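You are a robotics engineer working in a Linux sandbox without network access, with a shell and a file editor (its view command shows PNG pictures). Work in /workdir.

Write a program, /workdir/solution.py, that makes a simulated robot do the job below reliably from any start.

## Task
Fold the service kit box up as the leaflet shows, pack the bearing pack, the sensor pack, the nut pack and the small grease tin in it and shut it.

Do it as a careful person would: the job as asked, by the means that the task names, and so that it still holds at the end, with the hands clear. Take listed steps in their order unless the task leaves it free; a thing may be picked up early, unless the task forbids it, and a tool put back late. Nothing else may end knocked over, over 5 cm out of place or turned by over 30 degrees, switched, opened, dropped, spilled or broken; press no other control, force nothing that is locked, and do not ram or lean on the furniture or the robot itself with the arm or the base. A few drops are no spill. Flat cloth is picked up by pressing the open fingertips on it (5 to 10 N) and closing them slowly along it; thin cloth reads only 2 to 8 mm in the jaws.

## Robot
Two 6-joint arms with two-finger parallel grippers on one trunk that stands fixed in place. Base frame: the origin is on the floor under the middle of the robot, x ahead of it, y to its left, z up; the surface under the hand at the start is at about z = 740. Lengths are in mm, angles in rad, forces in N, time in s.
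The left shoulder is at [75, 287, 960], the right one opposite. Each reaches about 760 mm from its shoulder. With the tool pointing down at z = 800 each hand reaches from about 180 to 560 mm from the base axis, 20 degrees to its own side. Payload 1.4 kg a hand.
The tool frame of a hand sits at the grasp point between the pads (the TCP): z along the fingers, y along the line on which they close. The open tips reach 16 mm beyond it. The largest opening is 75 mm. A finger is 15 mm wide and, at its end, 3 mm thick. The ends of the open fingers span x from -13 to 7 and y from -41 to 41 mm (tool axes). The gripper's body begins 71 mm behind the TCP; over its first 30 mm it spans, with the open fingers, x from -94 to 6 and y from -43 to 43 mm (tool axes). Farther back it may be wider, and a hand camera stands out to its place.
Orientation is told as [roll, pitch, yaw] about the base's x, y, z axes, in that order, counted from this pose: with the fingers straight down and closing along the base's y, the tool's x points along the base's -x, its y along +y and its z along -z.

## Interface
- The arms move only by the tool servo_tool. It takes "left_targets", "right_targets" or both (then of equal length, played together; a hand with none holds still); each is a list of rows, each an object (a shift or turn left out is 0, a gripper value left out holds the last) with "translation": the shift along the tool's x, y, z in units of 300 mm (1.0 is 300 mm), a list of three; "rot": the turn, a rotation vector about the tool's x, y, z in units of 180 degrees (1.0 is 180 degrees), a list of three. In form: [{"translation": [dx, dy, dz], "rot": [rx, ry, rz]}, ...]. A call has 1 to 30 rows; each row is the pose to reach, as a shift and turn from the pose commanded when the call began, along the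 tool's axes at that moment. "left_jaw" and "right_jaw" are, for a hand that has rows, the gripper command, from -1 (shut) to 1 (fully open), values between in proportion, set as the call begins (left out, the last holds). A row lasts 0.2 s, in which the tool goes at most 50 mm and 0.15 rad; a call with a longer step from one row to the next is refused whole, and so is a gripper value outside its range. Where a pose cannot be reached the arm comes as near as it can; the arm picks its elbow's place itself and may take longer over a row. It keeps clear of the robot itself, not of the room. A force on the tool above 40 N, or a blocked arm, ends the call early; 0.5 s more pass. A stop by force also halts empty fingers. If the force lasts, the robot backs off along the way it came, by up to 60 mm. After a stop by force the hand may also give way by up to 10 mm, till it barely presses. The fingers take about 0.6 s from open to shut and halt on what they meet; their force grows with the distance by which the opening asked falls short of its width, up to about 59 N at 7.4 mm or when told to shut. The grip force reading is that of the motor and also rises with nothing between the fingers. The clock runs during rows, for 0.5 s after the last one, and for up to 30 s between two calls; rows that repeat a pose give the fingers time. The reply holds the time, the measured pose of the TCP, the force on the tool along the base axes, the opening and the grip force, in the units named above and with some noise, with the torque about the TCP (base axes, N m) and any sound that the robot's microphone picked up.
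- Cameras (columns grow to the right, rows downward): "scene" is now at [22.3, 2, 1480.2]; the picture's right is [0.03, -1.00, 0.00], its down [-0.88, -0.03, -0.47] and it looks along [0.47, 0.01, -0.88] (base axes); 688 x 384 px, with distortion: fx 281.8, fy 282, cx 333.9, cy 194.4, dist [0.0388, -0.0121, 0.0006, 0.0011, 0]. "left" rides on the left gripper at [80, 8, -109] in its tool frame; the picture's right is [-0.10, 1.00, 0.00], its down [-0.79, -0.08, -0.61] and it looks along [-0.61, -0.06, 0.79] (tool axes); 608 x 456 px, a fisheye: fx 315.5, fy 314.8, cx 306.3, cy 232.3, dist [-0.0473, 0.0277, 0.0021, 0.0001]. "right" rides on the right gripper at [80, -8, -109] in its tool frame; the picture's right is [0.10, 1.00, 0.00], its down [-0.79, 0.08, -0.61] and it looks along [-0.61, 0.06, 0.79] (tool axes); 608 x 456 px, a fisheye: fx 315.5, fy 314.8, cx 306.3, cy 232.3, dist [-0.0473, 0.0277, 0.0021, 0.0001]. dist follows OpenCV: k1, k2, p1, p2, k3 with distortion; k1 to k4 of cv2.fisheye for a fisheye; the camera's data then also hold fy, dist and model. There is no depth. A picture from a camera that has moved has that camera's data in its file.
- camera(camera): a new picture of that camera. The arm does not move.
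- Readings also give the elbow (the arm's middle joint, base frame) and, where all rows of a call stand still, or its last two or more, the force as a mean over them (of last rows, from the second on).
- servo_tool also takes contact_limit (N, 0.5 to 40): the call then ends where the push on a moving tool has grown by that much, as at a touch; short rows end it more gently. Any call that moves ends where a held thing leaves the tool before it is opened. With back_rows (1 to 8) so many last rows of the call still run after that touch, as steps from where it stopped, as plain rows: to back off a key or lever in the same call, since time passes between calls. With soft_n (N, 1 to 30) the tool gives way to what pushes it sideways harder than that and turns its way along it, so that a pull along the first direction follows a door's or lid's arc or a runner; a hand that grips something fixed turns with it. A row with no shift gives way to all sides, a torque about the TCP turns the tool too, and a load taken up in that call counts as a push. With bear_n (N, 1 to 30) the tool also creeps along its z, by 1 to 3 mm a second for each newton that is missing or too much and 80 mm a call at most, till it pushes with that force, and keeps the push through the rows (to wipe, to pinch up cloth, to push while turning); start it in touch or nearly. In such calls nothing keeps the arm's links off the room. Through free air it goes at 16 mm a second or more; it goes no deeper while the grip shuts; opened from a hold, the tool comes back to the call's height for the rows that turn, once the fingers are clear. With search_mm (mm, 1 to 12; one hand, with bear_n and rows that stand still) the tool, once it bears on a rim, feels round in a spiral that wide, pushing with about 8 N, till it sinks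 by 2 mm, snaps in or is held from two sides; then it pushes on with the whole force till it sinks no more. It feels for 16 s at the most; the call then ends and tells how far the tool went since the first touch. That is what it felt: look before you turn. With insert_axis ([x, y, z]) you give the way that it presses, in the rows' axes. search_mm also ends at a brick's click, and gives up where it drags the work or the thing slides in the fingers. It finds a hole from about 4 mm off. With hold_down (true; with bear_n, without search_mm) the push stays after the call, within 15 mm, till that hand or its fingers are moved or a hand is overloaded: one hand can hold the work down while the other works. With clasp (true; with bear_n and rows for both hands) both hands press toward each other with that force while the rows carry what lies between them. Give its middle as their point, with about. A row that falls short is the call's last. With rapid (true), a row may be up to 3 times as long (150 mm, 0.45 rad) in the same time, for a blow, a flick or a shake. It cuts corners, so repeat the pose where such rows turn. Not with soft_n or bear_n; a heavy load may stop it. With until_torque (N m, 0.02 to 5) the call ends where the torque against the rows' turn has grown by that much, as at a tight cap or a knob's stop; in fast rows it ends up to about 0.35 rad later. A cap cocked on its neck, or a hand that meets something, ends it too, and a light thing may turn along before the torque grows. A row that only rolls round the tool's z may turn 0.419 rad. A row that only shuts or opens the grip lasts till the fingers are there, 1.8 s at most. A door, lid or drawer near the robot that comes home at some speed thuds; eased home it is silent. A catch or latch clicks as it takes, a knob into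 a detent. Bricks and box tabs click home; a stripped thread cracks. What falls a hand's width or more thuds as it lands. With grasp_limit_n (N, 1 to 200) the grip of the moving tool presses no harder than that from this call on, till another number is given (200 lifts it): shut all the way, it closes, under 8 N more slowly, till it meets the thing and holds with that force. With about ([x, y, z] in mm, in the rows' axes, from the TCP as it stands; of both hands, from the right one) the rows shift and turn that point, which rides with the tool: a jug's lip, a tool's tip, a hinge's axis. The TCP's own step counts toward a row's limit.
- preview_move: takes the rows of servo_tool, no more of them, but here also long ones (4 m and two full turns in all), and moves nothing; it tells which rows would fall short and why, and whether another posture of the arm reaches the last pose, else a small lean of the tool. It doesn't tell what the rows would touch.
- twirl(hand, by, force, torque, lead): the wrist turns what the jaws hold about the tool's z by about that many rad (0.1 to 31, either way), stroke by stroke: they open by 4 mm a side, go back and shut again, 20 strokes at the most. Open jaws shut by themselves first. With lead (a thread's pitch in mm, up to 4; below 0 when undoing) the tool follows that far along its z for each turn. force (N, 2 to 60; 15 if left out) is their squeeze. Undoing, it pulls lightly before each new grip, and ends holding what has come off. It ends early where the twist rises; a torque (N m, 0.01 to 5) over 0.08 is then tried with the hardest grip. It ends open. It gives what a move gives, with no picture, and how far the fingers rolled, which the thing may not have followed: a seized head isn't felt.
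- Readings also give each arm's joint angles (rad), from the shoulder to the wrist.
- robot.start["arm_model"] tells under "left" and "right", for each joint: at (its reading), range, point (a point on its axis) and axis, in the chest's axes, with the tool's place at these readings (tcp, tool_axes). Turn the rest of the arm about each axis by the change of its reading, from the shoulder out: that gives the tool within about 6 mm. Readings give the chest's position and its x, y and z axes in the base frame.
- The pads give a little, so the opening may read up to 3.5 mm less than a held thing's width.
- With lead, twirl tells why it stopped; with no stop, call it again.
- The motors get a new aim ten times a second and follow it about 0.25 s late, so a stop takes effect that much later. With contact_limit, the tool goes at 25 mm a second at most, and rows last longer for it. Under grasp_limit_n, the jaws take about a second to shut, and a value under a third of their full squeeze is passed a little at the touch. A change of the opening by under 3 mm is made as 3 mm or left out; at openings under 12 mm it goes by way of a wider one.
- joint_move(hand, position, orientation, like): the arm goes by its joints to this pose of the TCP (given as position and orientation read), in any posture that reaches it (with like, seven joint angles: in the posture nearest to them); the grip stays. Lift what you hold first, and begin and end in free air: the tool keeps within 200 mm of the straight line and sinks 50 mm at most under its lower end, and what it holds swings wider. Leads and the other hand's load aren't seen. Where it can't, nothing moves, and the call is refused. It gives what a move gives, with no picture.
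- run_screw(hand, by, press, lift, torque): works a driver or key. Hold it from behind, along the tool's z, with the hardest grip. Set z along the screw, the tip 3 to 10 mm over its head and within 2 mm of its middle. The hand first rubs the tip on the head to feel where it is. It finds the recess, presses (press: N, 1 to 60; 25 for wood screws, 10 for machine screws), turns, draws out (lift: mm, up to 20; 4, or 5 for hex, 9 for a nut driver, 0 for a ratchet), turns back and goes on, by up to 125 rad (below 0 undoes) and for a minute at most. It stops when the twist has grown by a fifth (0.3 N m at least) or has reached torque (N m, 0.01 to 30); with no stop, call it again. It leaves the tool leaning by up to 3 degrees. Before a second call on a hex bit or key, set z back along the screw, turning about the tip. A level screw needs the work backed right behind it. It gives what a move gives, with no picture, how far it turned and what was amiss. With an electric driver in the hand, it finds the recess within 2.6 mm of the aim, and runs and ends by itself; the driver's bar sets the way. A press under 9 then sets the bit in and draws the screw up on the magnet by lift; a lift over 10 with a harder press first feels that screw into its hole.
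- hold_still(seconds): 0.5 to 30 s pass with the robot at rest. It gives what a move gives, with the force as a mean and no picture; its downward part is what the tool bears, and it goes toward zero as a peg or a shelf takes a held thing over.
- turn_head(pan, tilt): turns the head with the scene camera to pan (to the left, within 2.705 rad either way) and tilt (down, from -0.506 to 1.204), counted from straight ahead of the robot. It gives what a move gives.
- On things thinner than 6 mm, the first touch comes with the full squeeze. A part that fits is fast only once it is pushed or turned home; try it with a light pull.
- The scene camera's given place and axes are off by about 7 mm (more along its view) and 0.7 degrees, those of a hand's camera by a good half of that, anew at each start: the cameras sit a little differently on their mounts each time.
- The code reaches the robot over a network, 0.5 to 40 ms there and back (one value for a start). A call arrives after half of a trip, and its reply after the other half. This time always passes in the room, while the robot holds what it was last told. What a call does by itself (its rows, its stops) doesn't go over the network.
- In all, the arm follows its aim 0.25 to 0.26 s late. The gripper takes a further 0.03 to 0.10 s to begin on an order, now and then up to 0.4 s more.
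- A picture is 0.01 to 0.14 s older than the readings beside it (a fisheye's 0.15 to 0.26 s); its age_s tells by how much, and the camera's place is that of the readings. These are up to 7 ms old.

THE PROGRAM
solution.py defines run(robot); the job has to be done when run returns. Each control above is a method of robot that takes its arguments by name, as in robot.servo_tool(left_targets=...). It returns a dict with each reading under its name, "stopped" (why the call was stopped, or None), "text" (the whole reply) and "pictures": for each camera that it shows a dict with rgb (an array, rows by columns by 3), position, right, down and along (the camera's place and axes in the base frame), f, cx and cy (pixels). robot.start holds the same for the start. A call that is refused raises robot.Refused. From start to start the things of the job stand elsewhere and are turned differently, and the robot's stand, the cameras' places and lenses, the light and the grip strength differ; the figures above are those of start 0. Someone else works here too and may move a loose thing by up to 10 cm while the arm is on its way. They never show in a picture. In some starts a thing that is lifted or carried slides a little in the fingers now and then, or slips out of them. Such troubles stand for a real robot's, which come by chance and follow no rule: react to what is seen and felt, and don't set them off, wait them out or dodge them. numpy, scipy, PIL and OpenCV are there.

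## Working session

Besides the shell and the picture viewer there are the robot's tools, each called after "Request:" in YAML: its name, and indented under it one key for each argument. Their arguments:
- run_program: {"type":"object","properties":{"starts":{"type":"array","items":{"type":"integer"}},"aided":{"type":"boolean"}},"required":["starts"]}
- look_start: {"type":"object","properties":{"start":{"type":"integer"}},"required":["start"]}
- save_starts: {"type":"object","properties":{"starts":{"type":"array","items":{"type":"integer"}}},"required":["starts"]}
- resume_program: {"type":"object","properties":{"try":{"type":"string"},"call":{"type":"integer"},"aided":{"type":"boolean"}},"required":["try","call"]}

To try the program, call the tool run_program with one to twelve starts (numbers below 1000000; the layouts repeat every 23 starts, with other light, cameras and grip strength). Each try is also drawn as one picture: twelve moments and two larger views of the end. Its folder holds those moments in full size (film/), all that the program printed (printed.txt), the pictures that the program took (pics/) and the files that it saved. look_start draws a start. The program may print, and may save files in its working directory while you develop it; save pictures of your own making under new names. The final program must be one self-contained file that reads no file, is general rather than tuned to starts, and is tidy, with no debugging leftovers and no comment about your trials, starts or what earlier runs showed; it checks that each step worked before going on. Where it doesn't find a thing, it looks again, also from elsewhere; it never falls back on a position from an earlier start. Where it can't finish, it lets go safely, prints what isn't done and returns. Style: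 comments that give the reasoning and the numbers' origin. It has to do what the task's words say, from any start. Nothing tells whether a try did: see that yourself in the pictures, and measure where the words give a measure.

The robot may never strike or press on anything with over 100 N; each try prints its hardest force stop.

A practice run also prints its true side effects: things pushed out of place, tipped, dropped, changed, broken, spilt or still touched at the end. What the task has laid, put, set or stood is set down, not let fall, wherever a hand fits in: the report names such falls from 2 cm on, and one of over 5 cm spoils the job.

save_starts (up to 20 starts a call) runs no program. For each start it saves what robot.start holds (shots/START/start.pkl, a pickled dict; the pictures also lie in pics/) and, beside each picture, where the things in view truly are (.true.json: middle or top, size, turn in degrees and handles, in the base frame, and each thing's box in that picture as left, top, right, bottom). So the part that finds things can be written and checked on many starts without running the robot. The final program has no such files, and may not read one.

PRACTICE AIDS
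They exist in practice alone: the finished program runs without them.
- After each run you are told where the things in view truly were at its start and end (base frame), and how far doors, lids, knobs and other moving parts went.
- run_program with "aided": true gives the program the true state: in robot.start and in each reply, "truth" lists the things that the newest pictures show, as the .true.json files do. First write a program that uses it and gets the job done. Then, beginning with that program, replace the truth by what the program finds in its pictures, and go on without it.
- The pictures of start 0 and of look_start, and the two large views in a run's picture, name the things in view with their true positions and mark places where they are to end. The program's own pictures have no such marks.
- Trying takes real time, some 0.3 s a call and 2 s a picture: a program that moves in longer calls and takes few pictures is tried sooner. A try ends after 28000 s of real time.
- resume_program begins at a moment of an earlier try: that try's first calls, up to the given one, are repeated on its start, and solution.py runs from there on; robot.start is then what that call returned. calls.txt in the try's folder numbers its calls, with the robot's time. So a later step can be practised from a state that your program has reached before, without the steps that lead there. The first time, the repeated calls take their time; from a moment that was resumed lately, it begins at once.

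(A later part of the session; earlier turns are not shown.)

```bash
cd /workdir; cat src/e2_belief.py src/e4_eyes.py
```

```text
# ---------------------------------------------------------------- what the pictures tell of the box and the arms
# One Kalman filter holds the errors of both arms and of the head's camera, the box's place and its creases'
# angles. Its measurements are the places where the box's outline shows against something that is not card.

ERRORS = {"left": slice(0, 24), "right": slice(24, 48), "scene": slice(48, 54)}
PLACE, ANGLES = slice(54, 57), slice(57, 71)
# An arm's errors: joint offsets and sag in hundredths of a rad (per N m), then nudges of its stand and of its tool.
ARM_MEAN = np.concatenate([np.zeros(6), (0, 0.1, 0.1, 1.2, 1.2, 0), np.zeros(12)])
ARM_SPREAD = np.array([1.5, 2.5, 2.5, 5, 3, 5, 0, 0.15, 0.3, 0.6, 0.6, 0.5, 9, 6, 4, 2.5, 2.5, 2.5, 1, 1, 1, 1.5, 1.5, 1.5])
SCENE_SPREAD = np.array([7, 7, 11, 2.5, 2.5, 2.5])
FAMILIES = np.array([among(with_children(name)) for name in CREASES]).T


def rim_points():
    """Points every 7 mm along all panels' rims: the panel's number, the point and the outward direction."""
    rows = []
    for i, panel in enumerate(PANELS.values()):
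        for a, b, normal in zip(panel.outline, np.roll(panel.outline, -1, 0), panel.normals):
            count = int(np.linalg.norm(b - a) / 7)
            rows += [(i, *(a + (b - a) * (k + 0.5) / count), CARD / 2, *normal, 0) for k in range(count)]
    rows = np.array(rows)
    return rows[:, 0].astype(int), rows[:, 1:4], rows[:, 4:]


RIM_PANEL, RIM_POINT, RIM_OUTWARD = rim_points()
RIM_CUT = ((RIM_POINT + RIM_OUTWARD)[:, :2] @ NORMALS - OFFSETS).max(2).min(0) > 0          # not a crease


def placed_rims(box):
    """Where the rims' points are, with their outward directions and their panels' normals."""
    frames = np.array([box.frames[name] for name in PANELS])[RIM_PANEL]
    points, outward = (np.einsum("nij,nj->ni", frames[:, :3, :3], v) for v in (RIM_POINT, RIM_OUTWARD))
    return points + frames[:, :3, 3], outward, frames[:, :3, 2]


def dots(a, b):
    return (a * b).sum(-1, keepdims=True)


def units(vectors):
    return vectors / (np.linalg.norm(vectors, axis=-1, keepdims=True) + 1e-12)


def outline(box, picture, doubts):
    """The points of the box's outline in a picture: their panels, places, and outward directions across the view.

    Left out are the panels beyond a crease in doubt, and all that they may cover.
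    """
    (points, outward, face), eye = placed_rims(box), picture.pose[:3, 3]
    view = points - eye
    # Where the rim itself shows, the outline is its far edge.
    points = points + face * CARD / 2 * np.sign(dots(view, face)) * -np.sign(dots(view, outward))
    across_view = units(np.cross(np.cross(face, outward), view))
    facing = dots(across_view, outward)
    across_view *= np.sign(facing)
    beyond = points + across_view * (3 + 3 * np.linalg.norm(view, axis=1)[:, None] / picture.data["f"])
    rays = units(beyond - eye)
    free = np.isinf(box.hits(eye, rays)).all(0) & (abs(facing[:, 0]) > 0.08)
    # A rim just inside the outline of a nearer panel is hidden by it.
    grazing = points[free] + across_view[free] / 2
    free[free] = np.isinf(box.hits(eye, units(grazing - eye))).all(0)
    for name, (_, spread) in doubts.items():
        free &= ~among(with_children(name))[RIM_PANEL]
        for angle in np.clip(box.angles[name] + np.array([-1.2, -0.6, 0.6, 1.2]) * spread, 0, 180):
            free[free] = np.isinf(box.but({name: angle}).hits(eye, rays[free], with_children(name))).all(0)
    return RIM_PANEL[free], points[free], across_view[free]


def find_edges(picture, uv, normals, spread):
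    """Along each normal, how far it is to the likeliest change from card to something else; NaN where none shows."""
    reach = np.clip(3 * spread + 2.5, 0, 60)
    s = np.arange(-np.ceil(reach.max()) - 3, np.ceil(reach.max()) + 3.1, 0.5)
    lines = uv[:, None] + s[:, None] * normals[:, None]
    warmth = sample(picture.rgb @ np.float32([1, -0.5, -0.5]), lines)
    card, seen = sample(picture.card, lines), sample(picture.seen, lines)
    fall = warmth[:, 4:-8] - warmth[:, 8:-4]
    peak = (fall >= np.roll(fall, 1, 1)) & (fall > np.roll(fall, -1, 1)) & (fall > 10)
    peak &= (card[:, :-12] > 0.5) & (card[:, 12:] < 0.5) & (seen[:, 6:-6] > 0.9) & (abs(s[6:-6]) < reach[:, None])
    peak[:, [0, -1]] = False
    best = np.where(peak, np.log(np.clip(fall, 1, 30)) - (s[6:-6] / reach[:, None]) ** 2, -9).argmax(1).clip(1, fall.shape[1] - 2)
    before, at, after = (fall[np.arange(len(uv)), best + k] for k in (-1, 0, 1))
    return np.where(peak.any(1), s[6:-6][best] + 0.25 * (after - before) / (2 * at - before - after + 1e-9), np.nan)


class Belief:
    def __init__(self):
        self.mean = np.concatenate([ARM_MEAN, ARM_MEAN, np.zeros(23)])
        self.cover = np.diag(np.concatenate([ARM_SPREAD, ARM_SPREAD, SCENE_SPREAD, np.zeros(3), np.full(14, 0.7)]) ** 2)
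        self.mount = {}

    def box(self):
        x, y, yaw = self.mean[PLACE]
        return Shape(on_table(x, y, yaw / 200), dict(zip(CREASES, self.mean[ANGLES])))

    def spreads(self):
        return dict(zip(CREASES, np.sqrt(self.cover.diagonal()[ANGLES])))

    def copy(self):
        twin = Belief()
        twin.mean, twin.cover, twin.mount = self.mean.copy(), self.cover.copy(), self.mount
        return twin

    def assume(self, slots, values, spread):
        """Forget what was known of these entries."""
        self.mean[slots], self.cover[slots], self.cover[:, slots] = values, 0, 0
        self.loosen(slots, spread)

    def loosen(self, slots, spread):
        slots = np.arange(len(self.mean))[slots]
        self.cover[slots, slots] += np.square(spread)

    def camera(self, picture, mean):
        errors = mean[ERRORS[picture.camera]]
        if picture.camera == "scene":
            return picture.reported @ nudge(errors)
        return true_pose(picture.camera, picture.joints, errors) @ self.mount[picture.camera]

    def motions(self, picture, box):
        """How a unit of each entry moves the box against the camera: rows of (shift at the origin, turn)."""
        rows = np.zeros((len(self.mean), 6))
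        for i in np.r_[ERRORS[picture.camera]]:
            change = picture.pose @ inverse(self.camera(picture, self.mean + 0.01 * (np.arange(len(self.mean)) == i)))
            rows[i] = np.append(change[:3, 3], rotvec(change[:3, :3])) / 0.01
        pivots = [(box.base[:3, 3], UP / 200)] + [(C[:3, 3], -np.radians(C[:3, 1])) for C in map(box.crease, CREASES)]
        rows[PLACE.start:ANGLES.stop] = [*np.eye(6)[:2], *(np.append(np.cross(point, axis), axis) for point, axis in pivots)]
        return rows

    def align(self, picture, doubts):
        """Fit the outline to a picture. Gives each point's panel and whether it was found."""
        prior, cover, floor = self.mean.copy(), self.cover, 0
        picture.pose = self.camera(picture, prior)
        motions = self.motions(picture, self.box())
        for _ in range(6):
            panels, points, outward = outline(self.box(), picture, doubts)
            uv = picture.project(points)
            used = sample(picture.seen > picture.yellow, uv) > 0.9 if len(uv) else []
            if np.sum(used) < 8:
                self.mean = prior
                return panels[:0], np.zeros(0, bool)
            panels, points, outward, uv = panels[used], points[used], outward[used], uv[used]
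            slopes = np.stack([picture.project(points + 0.1 * step) - uv for step in np.eye(3)], 2) / 0.1
            along = np.einsum("nij,nj->ni", slopes, np.cross(outward, points - picture.pose[:3, 3]))
            normals = units(along[:, ::-1] * (1, -1))
            pull = np.einsum("ni,nij->nj", normals, slopes)
            normals, pull = (v * np.sign(dots(pull, outward)) for v in (normals, pull))
            J = np.column_stack([pull, np.cross(points, pull)]) @ motions.T
            J[:, ANGLES] *= FAMILIES[panels]
            spread = np.maximum(np.sqrt(((J @ cover) * J).sum(1)), floor)
            offsets = find_edges(picture, uv, normals, spread)
            found = np.isfinite(offsets)
            # An edge is good to half a pixel and the blank's measures to half a mm; five neighbours share their errors.
            noise = np.hypot(0.5, 0.5 * np.linalg.norm(pull[found], axis=1))
            J, wanted = J[found], offsets[found] + J[found] @ (self.mean - prior)
            for softness in (0.6, 0.3, 0.15, 0.08):
                misses = wanted - J @ (self.mean - prior)
                weights = 1 / (5 * noise ** 2) / (1 + (misses / (1.5 * noise + softness * spread[found])) ** 2) ** 2
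                cover = np.linalg.solve(np.eye(len(prior)) + self.cover @ (J.T * weights) @ J, self.cover)
                self.mean = prior + cover @ J.T @ (weights * wanted)
            picture.pose, floor = self.camera(picture, self.mean), np.median(spread) / 2.5
        self.cover = (cover + cover.T) / 2
        misses = abs(wanted - J @ (self.mean - prior))
        found[found] = misses < 1 + 2 * noise
        return panels, found


def locate(box, pictures, spans, counts):
    """The shift and turn (as in PLACE) that lay the box over most card in these pictures."""
    points = np.vstack([apply(box.frames[name], RIM_POINT[RIM_PANEL == i][::4] - 4 * RIM_OUTWARD[RIM_PANEL == i][::4])
                        for i, name in enumerate(PANELS)]) - box.base[:3, 3]
    maps = [cv2.GaussianBlur((2.0 * picture.card - 1) * picture.seen, (0, 0), 1.5).astype(np.float32) for picture in pictures]

    def score(rows):
        placed = np.einsum("rij,nj->rni", [rz(yaw / 200) for yaw in rows[:, 2]], points) + (rows * (1, 1, 0))[:, None] + box.base[:3, 3]
        return sum(sample(image, picture.project(placed)).mean(1) for image, picture in zip(maps, pictures)) / len(pictures)

    return best_of(score, (0, 0, 0), spans, counts)


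def misfit(box, name, shapes, picture):
    """How badly each of these shapes, which differ from the box beyond one crease, explains a picture.

    It is the area (cm2) in which card is wrongly there or missing, and the length (cm) of cut edges that do not
    show, less that of those that do. Only these tell a panel from the card behind it.
    """
    family, eye = with_children(name), picture.pose[:3, 3]
    corners = picture.project(np.vstack([shape.corners(other) for shape in shapes[::3] + shapes[-1:] for other in family]))
    low, high = (np.clip(v, 0, np.array(picture.card.shape[::-1]) - 1).astype(int) for v in (corners.min(0) - 8, corners.max(0) + 8))
    step = int(np.sqrt(np.prod(high - low) / 4000)) + 1
    v, u = (a.ravel() for a in np.mgrid[low[1]:high[1]:step, low[0]:high[0]:step])
    v, u = (a[picture.seen[v, u] > 0] for a in (v, u))
    if len(u) < 30:
        return np.zeros(len(shapes))
    rays, card = picture.rays(np.column_stack([u, v])), picture.card[v, u]
    bare = np.isinf(box.hits(eye, rays, [other for other in PANELS if other not in family])).all(0)
    pixel = np.linalg.norm(box.crease(name)[:3, 3] - eye) / picture.data["f"]          # mm
    own = among(family)[RIM_PANEL]
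    drawn = np.zeros(picture.card.shape, np.uint8)

    def edges(shape, chosen):
        points = placed_rims(shape)[0][chosen & RIM_CUT]
        distances = np.linalg.norm(points - eye, axis=1)
        uv = picture.project(points)
        return uv[(shape.hits(eye, units(points - eye)).min(0) > distances - 7) & (sample(picture.seen, uv) > 0.9)]

    # An edge that the other panels account for is no evidence.
    for spot in edges(box, ~own):
        cv2.circle(drawn, tuple(spot.astype(int)), int(5 / pixel) + 1, 1, -1)
    evidence = (0.45 - picture.edges) * (1 - drawn)
    costs = []
    for shape in shapes:
        wrong = np.isinf(shape.hits(eye, rays[bare], family)).all(0) == card[bare]
        uv = edges(shape, own)
        costs.append((wrong.sum() * (step * pixel / 10) ** 2, 0.7 * sample(evidence, uv).sum() if len(uv) else 0))
    return np.sum(costs, 1)


# ---------------------------------------------------------------- looking

# Creases that may fold instead of one before them, and the degrees which that one then lacks for each of theirs.
CHAINS = {"lid": ("back", 0.75), "inner": ("front", 0.45)}


class Eyes:
    """What is known of the scene, kept up to date from pictures."""

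    def __init__(self, robot):
        self.robot, self.belief = robot, Belief()
        self.arms = Arms(robot, self.errors)
        self.items = {name: Item(name) for name in ITEMS}
        self.to_leaflet = self.from_edge = np.full(MAP.shape[:2], 1000.0)
        self.doubts, self.fixed, self.lost, self.pictures = {}, set(), False, []
        self.table_colours, self.joints = defaultdict(list), {}
        for camera, data in robot.start["pictures"].items():
            picture = Picture(camera, data, self.table_colours[camera])
            if camera in HANDS:
                self.belief.mount[camera] = camera_mount(picture, read_pose(robot.start, camera), self.arms.opening(camera))
                self.joints[camera] = self.arms.joints(camera)
        self.box = self.belief.box()

    def errors(self, hand):
        return self.belief.mean[ERRORS[hand]]

    def other_gaps(self, balls):
        gaps = np.hypot(on_map(self.to_leaflet, balls), np.maximum(balls[:, 2] - TABLE - LEAFLET_HEIGHT, 0)) - balls[:, 3] - 8
        low = balls[:, 2] - balls[:, 3] < TABLE + ITEM_HEIGHT + 25
        for item in self.items.values() if low.any() else ():
            if item.pose is not None:
                gaps[low] = np.minimum(gaps[low], item.gaps(balls[low]))
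        return gaps

    def picture(self, camera):
        picture = Picture(camera, self.robot.camera(camera=camera)["pictures"][camera], self.table_colours[camera])
        slots = ERRORS[camera]
        if camera in HANDS:
            # What the arm's model misses changes with the posture: the tool's nudge may wander as the arm moves.
            picture.joints = self.arms.joints(camera)
            self.belief.loosen(slice(slots.stop - 6, slots.stop), 0.3 + min(np.linalg.norm(picture.joints - self.joints[camera]), 1) * 0.7)
            self.joints[camera] = picture.joints
        else:
            self.belief.loosen(slots, 0.1)
        picture.pose = self.belief.camera(picture, self.belief.mean)
        for hand in HANDS:
            picture.hide(arm_balls(hand, self.arms.joints(hand), self.arms.opening(hand), self.arms.pose(hand)))
        return picture

    def survey(self):
        """Find the flat blank, the table and the leaflet from above; False if the blank is not seen."""
        picture = self.picture("scene")
        blank = patches(from_above(picture, picture.card, CARD) > 0.5)
        if not blank:
            return False
        # The blank's area has its middle 51 mm from the floor's.
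        middle = MAP[blank[0]].mean(0)
        tries, fits = [], []
        for yaw in np.radians(np.arange(0, 360, 30)):
            place = np.append(middle - rz(yaw)[:2, 1] * 51, 200 * yaw)
            shift, score = locate(self.box.but(base=on_table(*place[:2], yaw)), [picture], (30, 30, 52), (7, 7, 7))
            tries.append((score, place + shift))
        # Turned end for end the blank covers nearly the same area: its outline decides.
        for _, place in sorted(tries, key=lambda entry: -entry[0])[:4]:
            belief = self.belief.copy()
            belief.assume(PLACE, place, (8, 8, 8))
            found = belief.align(picture, {})[1]
            fits.append((found.mean() if len(found) > 60 else 0, belief))
        share, belief = max(fits, key=lambda entry: entry[0])
        if share < 0.85:
            return False
        self.belief, picture.pose = belief, belief.camera(picture, belief.mean)
        self.box = self.belief.box()
        return self.map_table(picture)

    def map_table(self, picture):
        green = from_above(picture, picture.has_hue("table", 0.25) & (picture.light > 70)) > 0.5
        top = np.zeros(MAP.shape[:2], np.uint8)
        parts = [part for part in patches(green) if part.sum() > 500]
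        if not parts:
            return False
        cv2.fillConvexPoly(top, cv2.convexHull(np.argwhere(np.any(parts, 0))[:, ::-1].astype(np.int32)), 1)
        self.from_edge = distance_to(1 - top) - distance_to(top)
        # Whatever else is large on the table is taken to stand upright on all the table that it hides.
        other = (top > 0) & ~green & (distance_to(footprint(self.box)) > 12) & (from_above(picture, picture.seen) > 0.5)
        other = cv2.morphologyEx(other.astype(np.uint8), cv2.MORPH_OPEN, cv2.getStructuringElement(cv2.MORPH_ELLIPSE, (21, 21)))
        self.to_leaflet = distance_to(other) - 10
        self.find_items(picture, self.items.values())
        return True

    def find_items(self, picture, items, within=np.inf):
        """Note where the picture shows these items, within so many mm of where they were; gives those seen."""
        seen, base = [], inverse(self.box.base)
        inside = (abs(MAP @ base[:2, :2].T + base[:2, 3]) < (85, 68)).all(2) & (self.box.angles["front"] > 80)
        for item in items:
            allowed = (self.from_edge > -10) & (self.to_leaflet > 0)
            if item.pose is not None:
                allowed &= np.linalg.norm(MAP - item.pose[:2, 3], axis=2) < within
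            for cells, height in ((allowed & ~inside, 0), (allowed & inside, CARD)):
                pose = item.find(picture, cells, height) if cells.any() and item not in seen else None
                if pose is not None:
                    item.pose, item.packed = pose, on_map(inside, pose[None, :2, 3])[0] > 0.5
                    seen.append(item)
        return seen

    def expect(self, angles, base=None):
        """The box has been touched: it may have shifted, and these creases are now at about (angle, spread).

        A spread of 0 tells that a crease is locked for good.
        """
        self.pictures = []
        self.belief.loosen(ANGLES, [2 * (self.box.angles[name] > 6 and name not in self.fixed) for name in CREASES])          # what lies flat stays flat
        if base is not None:
            self.belief.assume(PLACE, (*base[:2, 3], 200 * np.arctan2(base[1, 0], base[0, 0])), 7)
        self.belief.loosen(PLACE, (3, 3, 5))
        for name, (angle, spread) in angles.items():
            self.belief.assume([ANGLES.start + CREASES.index(name)], angle, 4 if spread else 1)
            self.doubts.pop(name, None)
            if spread:
                self.doubts[name] = angle, spread
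            else:
                self.fixed.add(name)
        self.box = self.belief.box()

    def agrees(self, picture, belief):
        """Adopt the belief, fitted to the picture, if the outline is mostly there; None if too little of it is in view.

        A panel whose outline is missing while the rest fits has its crease put in doubt.
        """
        doubts = dict(self.doubts)
        for _ in range(2):
            fitted = belief.copy()
            panels, found = fitted.align(picture, doubts)
            self.last = panels, found  # DEV
            missing = [name for i, name in enumerate(CREASES, 1)
                       if name not in self.fixed and np.sum(panels == i) >= 8 and found[panels == i].mean() < 0.3]
            if not missing or found.mean() < 0.45:
                break
            doubts.update({name: (self.box.angles[name], 15) for name in missing})
        if len(found) >= 15 and found.mean() > 0.65:
            self.belief, self.box, self.doubts = fitted, fitted.box(), doubts
            return True
        picture.pose = self.belief.camera(picture, self.belief.mean)
        return None if len(found) < 15 else False

    def glance(self, camera):
        """Take a picture as the camera stands, and learn from it."""
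        picture = self.picture(camera)
        self.belief.loosen(PLACE, 0.5)
        before = self.belief.copy()
        verdict = self.agrees(picture, before)
        if verdict is False:
            moved = before.copy()
            moved.assume(PLACE, moved.mean[PLACE] + locate(self.box, [picture], (112, 112, 120), (17, 17, 9))[0], (5, 5, 8))
            if self.agrees(picture, moved):
                verdict, before, self.pictures = True, moved, []
        self.lost = self.lost if verdict is None else not verdict
        if verdict is not False:
            self.pictures = self.pictures[-6:] + [picture]
        if verdict is not False and self.doubts:
            for name in [name for name in CREASES if name in self.doubts]:
                self.read_angle(name, before)
            if verdict:
                self.agrees(picture, before)
        return picture

    def read_angle(self, name, also):
        """Try all angles of a crease on the last pictures; the doubt ends when two or more leave only one."""
        guess, spread = self.doubts[name]
        angles = np.arange(max(guess - 4 * spread, -40 if "ear" in name else -4), min(guess + 4 * spread, 115), 3.0)          # no crease keeps more
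        first, lack = CHAINS.get(name, (name, 0))
        tries = np.array([(angle, share * (self.box.angles[name] - angle)) for share in {0, lack} for angle in angles])
        tries = tries[self.box.angles[first] + tries[:, 1] > -4 - 40 * (first == name)]

        def folds(angle, change):
            return {first: self.box.angles[first] + change, name: angle}

        shapes = [self.box.but(folds(*row)) for row in tries]
        cost = np.log1p((((tries - (guess, 0)) / (spread, 10)) ** 2).sum(1))
        for picture in self.pictures:
            picture.pose = self.belief.camera(picture, self.belief.mean)
            cost += misfit(self.box, first, shapes, picture) / 0.4
        odds = np.exp(cost.min() - cost)
        near = abs(tries - tries[cost.argmin()]).max(1) < 7
        for crease, angle in folds(*odds[near] @ tries[near] / odds[near].sum()).items():
            for belief in (self.belief, also):
                belief.assume([ANGLES.start + CREASES.index(crease)], angle, 3)
        self.box = self.belief.box()
        if odds[near].sum() > 0.97 * odds.sum() and len(self.pictures) > 1:
            del self.doubts[name]
```

```bash
cd /workdir; cat src/c_arms.py src/d_space.py
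```

```text
# ---------------------------------------------------------------- moving the arms
# The joints are springs with friction. To exert a force, the aim is set off by the joints' give under it,
# and to get where it is told, each joint is aimed beyond its goal by the play that friction leaves.

STIFFNESS = np.array([80, 80, 80, 10, 10, 10.0])               # N m / rad, from lag against force readings
PLAY = np.array([0.004, 0.009, 0.008, 0.006, 0.004, 0.006])     # rad, from lag in free air
AIM_LOW, AIM_HIGH = Q_LOW - (0, 0, 0.1, 0, 0, 0) + 0.005, Q_HIGH - 0.005
ROW_TIME = 0.2


class Key:
    """A pose of a hand, with the force that it is to exert at a point of the tool."""

    def __init__(self, pose, force=(0, 0, 0), point=(0, 0, TIP)):
        self.pose, self.force, self.point = pose, np.asarray(force, float), np.asarray(point, float)

    def pushing(self, force):
        return Key(self.pose, force, self.point)

    def shifted(self, shift):
        return Key(frame(shift) @ self.pose, (0, 0, 0), self.point)


def key_at(base, place, R, point=(0, 0, TIP), force=(0, 0, 0)):
    """The key that has a point of the tool at a place; place, R and force are in the frame `base`."""
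    return Key(base @ frame(np.asarray(place, float) - R @ point, R), turn(base, force), point)


def short_rows(paths):
    """The poses that follow the first one of each path, with more between them where needed: a row may be 50 mm and 0.15 rad long."""
    rows = {hand: [] for hand in paths}
    for legs in zip(*(zip(poses, poses[1:]) for poses in paths.values())):
        count = int((np.array([separation(a, b) for a, b in legs]) / (48, 0.145)).max()) + 1
        for hand, (a, b) in zip(paths, legs):
            rows[hand] += [blend(a, b, (i + 1) / count) for i in range(count)]
    return rows


class Arms:
    def __init__(self, robot, errors):
        self.robot, self.errors, self.reply = robot, errors, robot.start
        self.carrying, self.clicks = False, 0
        self.command, self.goal, self.play, self.trim, self.key = {}, {}, {}, {}, {}
        self.jaw = {hand: self.opening(hand) for hand in HANDS}
        for hand in HANDS:
            self.restart(hand)

    def restart(self, hand, command=None):
        """Go on from where the hand stands. After a call that ended early, that is the robot's command, too."""
        self.command[hand] = read_pose(self.reply, hand) if command is None else command
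        self.goal[hand], self.play[hand], self.trim[hand] = self.joints(hand), np.zeros(6), np.zeros(6)
        self.key[hand] = Key(self.pose(hand))

    def joints(self, hand):
        return solve(hand, read_pose(self.reply, hand))[0]

    def pose(self, hand):
        return true_pose(hand, self.joints(hand), self.errors(hand))

    def opening(self, hand):
        return self.reply[hand + "_opening"]

    def joints_for(self, hand, pose):
        return motor_angles(hand, pose, self.errors(hand))

    def aim(self, hand):
        """The key that the hand was last led to, by what is now known of the arm's errors."""
        return Key(true_pose(hand, self.goal[hand], self.errors(hand)), self.key[hand].force, self.key[hand].point)

    def move(self, speed=80, spin=40, jaws=None, grip=None, rest=1, **paths):
        """Lead hands through lists of keys, in step, at so many mm and degrees a second."""
        paths = {hand: [self.aim(hand)] + (keys if isinstance(keys, list) else [keys]) for hand, keys in paths.items()}
        rows = {hand: [] for hand in paths}
        for i in range(max(len(keys) for keys in paths.values()) - 1):
            legs = {hand: (keys[min(i, len(keys) - 1)], keys[min(i + 1, len(keys) - 1)]) for hand, keys in paths.items()}
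            count = 1
            for a, b in legs.values():
                way = np.linalg.norm(apply(a.pose, b.point) - apply(b.pose, b.point))
                angle = np.degrees(separation(a.pose, b.pose)[1])
                # Forces change by 4 N a row at most, so that nothing is struck.
                count = max(count, way / (speed * ROW_TIME), angle / (spin * ROW_TIME), np.linalg.norm(a.force - b.force) / 4)
            for hand, (a, b) in legs.items():
                for s in np.linspace(0, 1, int(np.ceil(count)) + 1)[1:]:
                    q, room = self.joints_for(hand, blend(a.pose, b.pose, s, b.point))
                    if room < 0:
                        raise Trouble(f"a pose is out of the {hand} arm's reach")
                    torques = (1 - s) * joint_torques(hand, q, a.force, a.point) + s * joint_torques(hand, q, b.force, b.point)
                    rows[hand].append((q, torques / STIFFNESS + self.trim[hand]))
        for hand, keys in paths.items():
            self.key[hand] = keys[-1]
        return self.play_rows(rows, jaws, grip, rest)

    def lag(self, hand):
        key = self.key[hand]
        return apply(key.pose, key.point) - apply(self.pose(hand), key.point)

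    def settle(self, hand, tries=3):
        """Aim past the key by what the hand lags behind it, so that it gets there against friction and light loads."""
        for _ in range(tries):
            if np.linalg.norm(self.lag(hand)) < 1:
                break
            # What the play can take of it is undone when the joint turns back; the rest stays.
            offset = self.play[hand] + 0.8 * (self.goal[hand] - self.joints(hand))
            self.play[hand] = np.clip(offset, -PLAY, PLAY)
            self.trim[hand] = np.clip(self.trim[hand] + offset - self.play[hand], -10 * PLAY - 0.03, 10 * PLAY + 0.03)
            self.move(**{hand: self.key[hand]})

    def move_joints(self, hand, path, jaws=None):
        """Go through free air along a line of joint angles."""
        rows = []
        for a, b in zip([self.goal[hand]] + path[:-1], path):
            count = int(max(abs(b - a).max() / 0.1, separation(forward(hand, a), forward(hand, b))[0] / 32)) + 1
            rows += [(a + (b - a) * s, np.zeros(6)) for s in np.linspace(0, 1, count + 1)[1:]]
        self.key[hand], self.trim[hand] = Key(true_pose(hand, path[-1], self.errors(hand))), np.zeros(6)
        return self.play_rows({hand: rows}, jaws, None, 2)

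    def play_rows(self, rows, jaws, grip, rest):
        """Send rows of (joint angles, give); True if they ran to their end."""
        aims = {hand: [self.command[hand]] for hand in rows}
        for hand, steps in rows.items():
            for q, give in steps + steps[-1:] * rest:
                self.play[hand] = np.clip(self.play[hand] + 3 * (q - self.goal[hand]), -PLAY, PLAY)
                self.goal[hand] = q
                aims[hand].append(forward(hand, np.clip(q + self.play[hand] + give, AIM_LOW, AIM_HIGH)))
        extras = {} if grip is None else {"grasp_limit_n": grip}
        for hand, opening in (jaws or {}).items():
            extras[hand + "_jaw"], self.jaw[hand] = min(opening / 37.5 - 1, 1.0), opening
        aims = short_rows(aims)
        while any(aims.values()):
            for hand, poses in aims.items():
                steps = [inverse(self.command[hand]) @ T for T in poses[:30]]
                extras[hand + "_targets"] = [{"translation": (T[:3, 3] / 300).tolist(), "rot": (rotvec(T[:3, :3]) / np.pi).tolist()}
                                             for T in steps]
            try:
                self.take(self.robot.servo_tool(**extras))
            except self.robot.Refused as refusal:
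                for hand in aims:
                    self.restart(hand, self.command[hand])
                raise Trouble(f"a move was refused: {refusal}") from None
            for hand, poses in aims.items():
                self.command[hand] = poses[:30][-1]
            extras, stop = {}, self.reply["stopped"] or ""
            if "left the tool" in stop and not self.carrying:
                # Card slides in the fingers by design. The stop has let both arms go slack: take up their forces and go on.
                row = re.search(r"row (\d+)", stop)
                row = max(int(row.group(1)) - 1, 0) if row else len(steps) - 1
                count = len(aims[hand])
                for hand in HANDS:
                    poses = aims.get(hand, [self.command[hand]] * count)[row:]
                    self.command[hand] = read_pose(self.reply, hand)
                    aims[hand] = [blend(self.command[hand], poses[0], s) for s in (0, 0.25, 0.5, 0.75)] + poses
                aims = short_rows(aims)
            elif stop or any("reach" in name for name in self.reply):
                print("STOP", stop, [self.reply[k] for k in self.reply if "reach" in k])  # DEV
                for hand in HANDS if stop else rows:
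                    self.restart(hand)
                return False
            else:
                aims = {hand: poses[30:] for hand, poses in aims.items()}
        return True

    def take(self, reply):
        self.reply = reply
        self.clicks += str(reply.get("heard")).count("click")
        if reply.get("heard"): print("heard", reply["heard"])  # DEV

    def wait(self, seconds):
        self.take(self.robot.hold_still(seconds=seconds))


# ---------------------------------------------------------------- keeping clear

class Step:
    """A key of a hand, with its opening, the box as it then is, and the panels that its fingers may touch.

    The hand gets there at `speed` (mm/s) and `spin` (degrees/s), and stays for `hold` seconds. With `grip` (N) the
    fingers shut on the way; `opening` then is the width that they are expected to stop at. Along `steer` the key's
    force is only a guess, to be corrected by where the hand gets to. An `exact` step is corrected till the hand is
    there; at one that `weighs`, the force is read, and what it has in excess is taken off the next steps' pressing.
    """

    def __init__(self, key, opening, box, touching=(), speed=60, spin=35, grip=None, hold=0, steer=None, exact=False, weighs=False):
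        self.key, self.opening, self.box, self.touching = key, opening, box, list(touching)
        self.speed, self.spin, self.grip, self.hold = speed, spin, grip, hold
        self.steer, self.exact, self.weighs = steer, exact, weighs

    def runs_into(self, other):
        """Whether the next step may follow in the same move."""
        return (not (self.hold or self.exact or self.weighs) and other.steer is None and (self.grip or other.opening == self.opening)
                and (other.speed, other.spin, other.grip) == (self.speed, self.spin, self.grip))


def drawn_out(step, way, box=None):
    """The step that has the fingers drawn back along their length."""
    return Step(step.key.shifted(-way * step.key.pose[:3, 2]), step.opening, box or step.box)


def self_clearance(balls, other):
    """The gap beyond what the robot itself insists on: 30 mm to its trunk, 22 between the hands, 62 between the links."""
    least = trunk_gap(balls) - 30
    if other is None:
        return least
    return min(least, ball_gap(*(b + (b > 30) * (0, 0, 0, 20) for b in (balls, other))) - 22)


class Space:
    def __init__(self, arms, eyes):
        self.arms, self.eyes = arms, eyes
        self.grip = dict.fromkeys(HANDS, 200)
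        self.chance = np.random.default_rng(0)

    def body(self, hand):
        return arm_balls(hand, self.arms.goal[hand], self.arms.opening(hand))

    def clearance(self, hand, q, pose, opening, box, touching=(), other=None):
        """The least gap between an arm and all else, beyond the margin that each thing needs."""
        balls = arm_balls(hand, q, opening)
        least = self_clearance(balls, other)
        tool = hand_balls(hand, opening)
        balls[:len(tool)] = place_balls(pose, tool)
        fingers = 2 * len(FINGER)
        gaps = np.vstack([box.gaps(balls), balls[:, 2] - balls[:, 3] - TABLE, self.eyes.other_gaps(balls)])
        gaps[np.append(among(touching), ["table" in touching, False]), :len(tool) if "body" in touching else fingers] = np.inf
        return min(least, gaps[:, :fingers].min() - 2, gaps[:, fingers:].min() - 8)

    def postures(self, hand, key):
        """The motor angles for a key, those that are aimed at to get its force, and the room to the limits."""
        q, room = self.arms.joints_for(hand, key.pose)
        if room < 0 or not key.force.any():
            return q, q, room
        aim = q + joint_torques(hand, q, key.force, key.point) / STIFFNESS
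        return q, aim, min(room, joint_room(aim) + 0.04, 0.5 - abs(aim - q).max())

    def ease(self, hand, steps, other=None, at_least=0):
        """How comfortably a hand can do these steps: 0 just about, 45 at best; None if worse than at_least."""
        joints, reach, clear = [], 25, 20
        for step in steps:
            q, aim, room = self.postures(hand, step.key)
            reach = min(reach, 100 * room - 4)
            if reach < 0 or reach + clear < at_least or (joints and abs(q - joints[-1][0]).max() > 2):
                return None
            joints.append((q, aim))
        for (q, aim), step in zip(joints, steps):
            clear = min(clear, self.clearance(hand, q, step.key.pose, step.opening, step.box, step.touching, other))
            if aim is not q:
                # The robot judges its own body's safety by the aim.
                clear = min(clear, self_clearance(arm_balls(hand, aim, step.opening), other))
            if clear < 0 or reach + clear < at_least:
                return None
        return reach + clear

    def choose(self, hand, options, plan, other=None, merit=-np.inf):
        """Of the options (cost, arguments of plan), the best one's steps, arguments and merit; None if none has this merit."""
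        best = None
        for cost, arguments in sorted(options, key=lambda option: option[0]):
            if 45 - cost <= merit:
                break
            steps = plan(*arguments)
            ease = self.ease(hand, steps, other, merit + cost)
            if ease is not None:
                merit = ease - cost
                best = steps, arguments, merit
        return best

    def swept(self, hand, steps):
        return np.vstack([arm_balls(hand, q, step.opening) for step in steps
                          for q in self.postures(hand, step.key)[:1 + step.key.force.any()]])

    def route(self, hand, goal, opening):
        """Joint angles that lead clear of everything to the goal: straight, or by two trees that grow together."""
        start, other, errors = self.arms.goal[hand], self.body(OTHER[hand]), self.eyes.errors(hand)

        def gap(q):
            return self.clearance(hand, q, true_pose(hand, q, errors), opening, self.eyes.box, (), other)

        ends = [(q, gap(q)) for q in (start, goal)]

        def free(a, b):
            for s in self.chance.permutation(np.linspace(0, 1, int(abs(b - a).max() / 0.04) + 2)):
                q = a + (b - a) * s
                # The margin is 15 mm, but grows from what the two ends have: quickly, if such a way is to be found.
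                if gap(q) < min(15, *(clear - 2 + (60 if attempt < 60 else 15) * abs(q - end).max() for end, clear in ends)):
                    return False
            return True

        trees = [[start]], [[goal]]
        for attempt in range(400):
            first, second = trees[attempt % 2], trees[1 - attempt % 2]
            if attempt:
                lift = self.chance.uniform(0, 0.5) * np.array([0, -1, 0, 1, 0, 0])
                q = first[0][0] + (second[0][0] - first[0][0]) * self.chance.uniform(0, 0.6) + lift
                q = np.clip(q + self.chance.normal(0, 0.05 + attempt / 400, 6), Q_LOW + 0.05, Q_HIGH - 0.05)
                branch = min(first, key=lambda path: np.linalg.norm(path[-1] - q))
                if not free(branch[-1], q):
                    continue
                first.append(branch + [q])
            for branch in sorted(second, key=lambda path: np.linalg.norm(path[-1] - first[-1][-1]))[:2]:
                if free(first[-1][-1], branch[-1]):
                    path = (first[-1] + branch[::-1])[::-1 if attempt % 2 else 1]
                    short = [0]
                    while short[-1] < len(path) - 1:
                        short.append(next(i for i in range(len(path) - 1, 0, -1)
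                                          if i == short[-1] + 1 or free(path[short[-1]], path[i])))
                    return [path[i] for i in short[1:]]
        raise Trouble(f"the {hand} arm finds no free way")

    def travel(self, hand, pose, opening):
        """Take a hand through free air to a pose."""
        for _ in range(3):
            goal, room = self.arms.joints_for(hand, pose)
            if room < 0:
                raise Trouble(f"a pose is out of the {hand} arm's reach")
            path = self.route(hand, goal, max(opening, self.arms.opening(hand)))
            if self.arms.move_joints(hand, path, {hand: opening} if opening != self.arms.jaw[hand] else None):
                return
        raise Trouble(f"the {hand} arm is stopped on its way")

    def approach(self, hand, plan, arguments):
        """Go to where a plan begins and look: gives its steps for the box as the hand's own camera sees it."""
        before = self.eyes.box
        first = plan(before, *arguments)[0]
        self.travel(hand, first.key.pose, first.opening)
        self.eyes.glance(hand)
        shift, angle = separation(before.base, self.eyes.box.base)
        bend = max(abs(before.angles[name] - self.eyes.box.angles[name]) for name in CREASES)
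        if self.eyes.lost or shift > 15 or angle > 0.1 or bend > 15:
            raise Trouble("the box is not as it was")
        return plan(self.eyes.box, *arguments)

    def withdraw(self, hand, way=55):
        """Stop pressing, let go, and draw the fingers out along their length, or else upward."""
        key = self.arms.aim(hand).pushing((0, 0, 0))
        holds = self.arms.jaw[hand] < self.arms.opening(hand) - 1.5
        self.arms.move(jaws={hand: min(self.arms.opening(hand) + 16, 75)} if holds else None, rest=4 if holds else 0, **{hand: key})
        for shift in (-way * key.pose[:3, 2], way * UP, way * unit(shoulder(hand) + 300 * UP - key.pose[:3, 3])):
            if self.arms.joints_for(hand, key.shifted(shift).pose)[1] > 0.02:
                return self.arms.move(**{hand: key.shifted(shift)})

    def perform(self, hand, steps):
        """Do steps, as many as may be in one move; True if none was stopped."""
        keys, extra, excess = [], 0.0, 0.0
        for step, following in zip(steps, steps[1:] + [None]):
            if step.steer is not None:
                extra = self.steer(hand, step, extra)
                continue
            keys.append(step.key.pushing(step.key.force + UP * np.clip(-step.key.force[2], 0, excess)))
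            jaw = 0 if step.grip else step.opening
            grip = step.grip or 200              # 200 N lifts the limit
            changes = abs(jaw - self.arms.jaw[hand]) > 1 or grip != self.grip[hand]
            if VERBOSE: following = None  # DEV
            if not changes and following and step.runs_into(following):
                continue
            self.grip[hand] = grip
            if not self.arms.move(step.speed, step.spin, {hand: jaw} if changes else None, grip if changes else None,
                                  (7 if step.grip else 3) if changes else 1, **{hand: keys}):
                return False
            keys = []
            if VERBOSE: self.eyes.note(f"step {steps.index(step)}", hand)  # DEV
            if step.weighs:
                # In a stiff posture a few mm of error make many newtons. The reading's friction accounts for 3 N.
                excess = np.clip(self.arms.reply[hand + "_contact_force"][2] + step.key.force[2] - 3, 0, 16)
                if excess: print(f"excess {excess:.0f}")  # DEV
            if step.exact:
                self.arms.settle(hand)
                if VERBOSE: self.eyes.note("exact", hand)  # DEV
            if step.hold:
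                self.arms.wait(step.hold)
                self.eyes.note("held", hand)  # DEV
        return True

    def steer(self, hand, step, extra):
        """Push with the step's force and `extra` newtons more; return the extra that it truly needs."""
        key, guess = step.key, step.key.force @ step.steer
        for pause in [0] + [step.hold / 3] * 3 * (step.hold > 0):
            self.arms.move(step.speed, step.spin, rest=1 + int(pause / ROW_TIME), **{hand: key.pushing(key.force + extra * step.steer)})
            lag = self.arms.lag(hand) @ step.steer
            give = 1000 * (joint_torques(hand, self.arms.goal[hand], step.steer, key.point) ** 2 / STIFFNESS).sum()
            if len(VERBOSE) > 1: self.eyes.note(f"steer {guess:.1f}{extra:+.1f} lag {lag:.1f} give {give:.1f}", hand)  # DEV
            extra = np.clip(extra + 0.7 * lag / max(give, 1), -guess, guess + 2)
        return extra

    def view(self, hand, target, wanted):
        """Bring a hand's camera to look at a point along about this direction; False if it cannot."""
        lens, now = self.eyes.belief.mount[hand][:3, 3], self.arms.pose(hand)
        gaze = unit((-0.35, 0, 0.94))          # in the tool's frame: just above the fingers in the picture

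        def plan(R, distance):
            return [Step(Key(frame(target - R @ (lens + distance * gaze), R)), 75, self.eyes.box)]

        options = [(np.degrees(np.arccos(np.clip(R @ gaze @ unit(wanted), -1, 1))) / 1.5 + 4 * separation(now, frame(R=R))[1] + (distance - 290) / 12,
                    (R, distance)) for _, R in leanings(np.eye(4), UP, 0) for distance in (290, 370, 470)]
        choice = self.choose(hand, options, plan)
        if choice is not None:
            self.make_room(hand, choice[0])
            self.travel(hand, choice[0][0].key.pose, 75)
        return choice is not None

    def make_room(self, hand, steps):
        if self_clearance(self.body(OTHER[hand]), self.swept(hand, steps[::2] + steps[-1:])) < 15:
            self.park(OTHER[hand])

    def park(self, hand):
        """Out to its own side, where it hides nothing from the head's camera and leaves the other arm room."""
        self.travel(hand, frame((300, -470 * SIGN[hand], 1000), axes(-UP, (-1, 0.6 * SIGN[hand], 0))), self.arms.jaw[hand])


def leanings(base, towards, tilt):
    """Tool orientations with their cost; free of cost is leaning the fingers by `tilt` degrees along `towards`."""
    wanted = unit(towards) * sin(tilt) - UP * cos(tilt)
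    options = []
    for lean, count in ((0, 1), (15, 6), (30, 12), (45, 12)):
        for around in np.arange(count) * 360 / count:
            z = np.array([sin(lean) * cos(around), sin(lean) * sin(around), -cos(lean)])
            cost = np.degrees(np.arccos(np.clip(z @ wanted, -1, 1))) / 3
            options += [(cost, base[:3, :3] @ axes(z, (cos(roll), sin(roll), 0))) for roll in range(0, 360, 45)]
    return options
```

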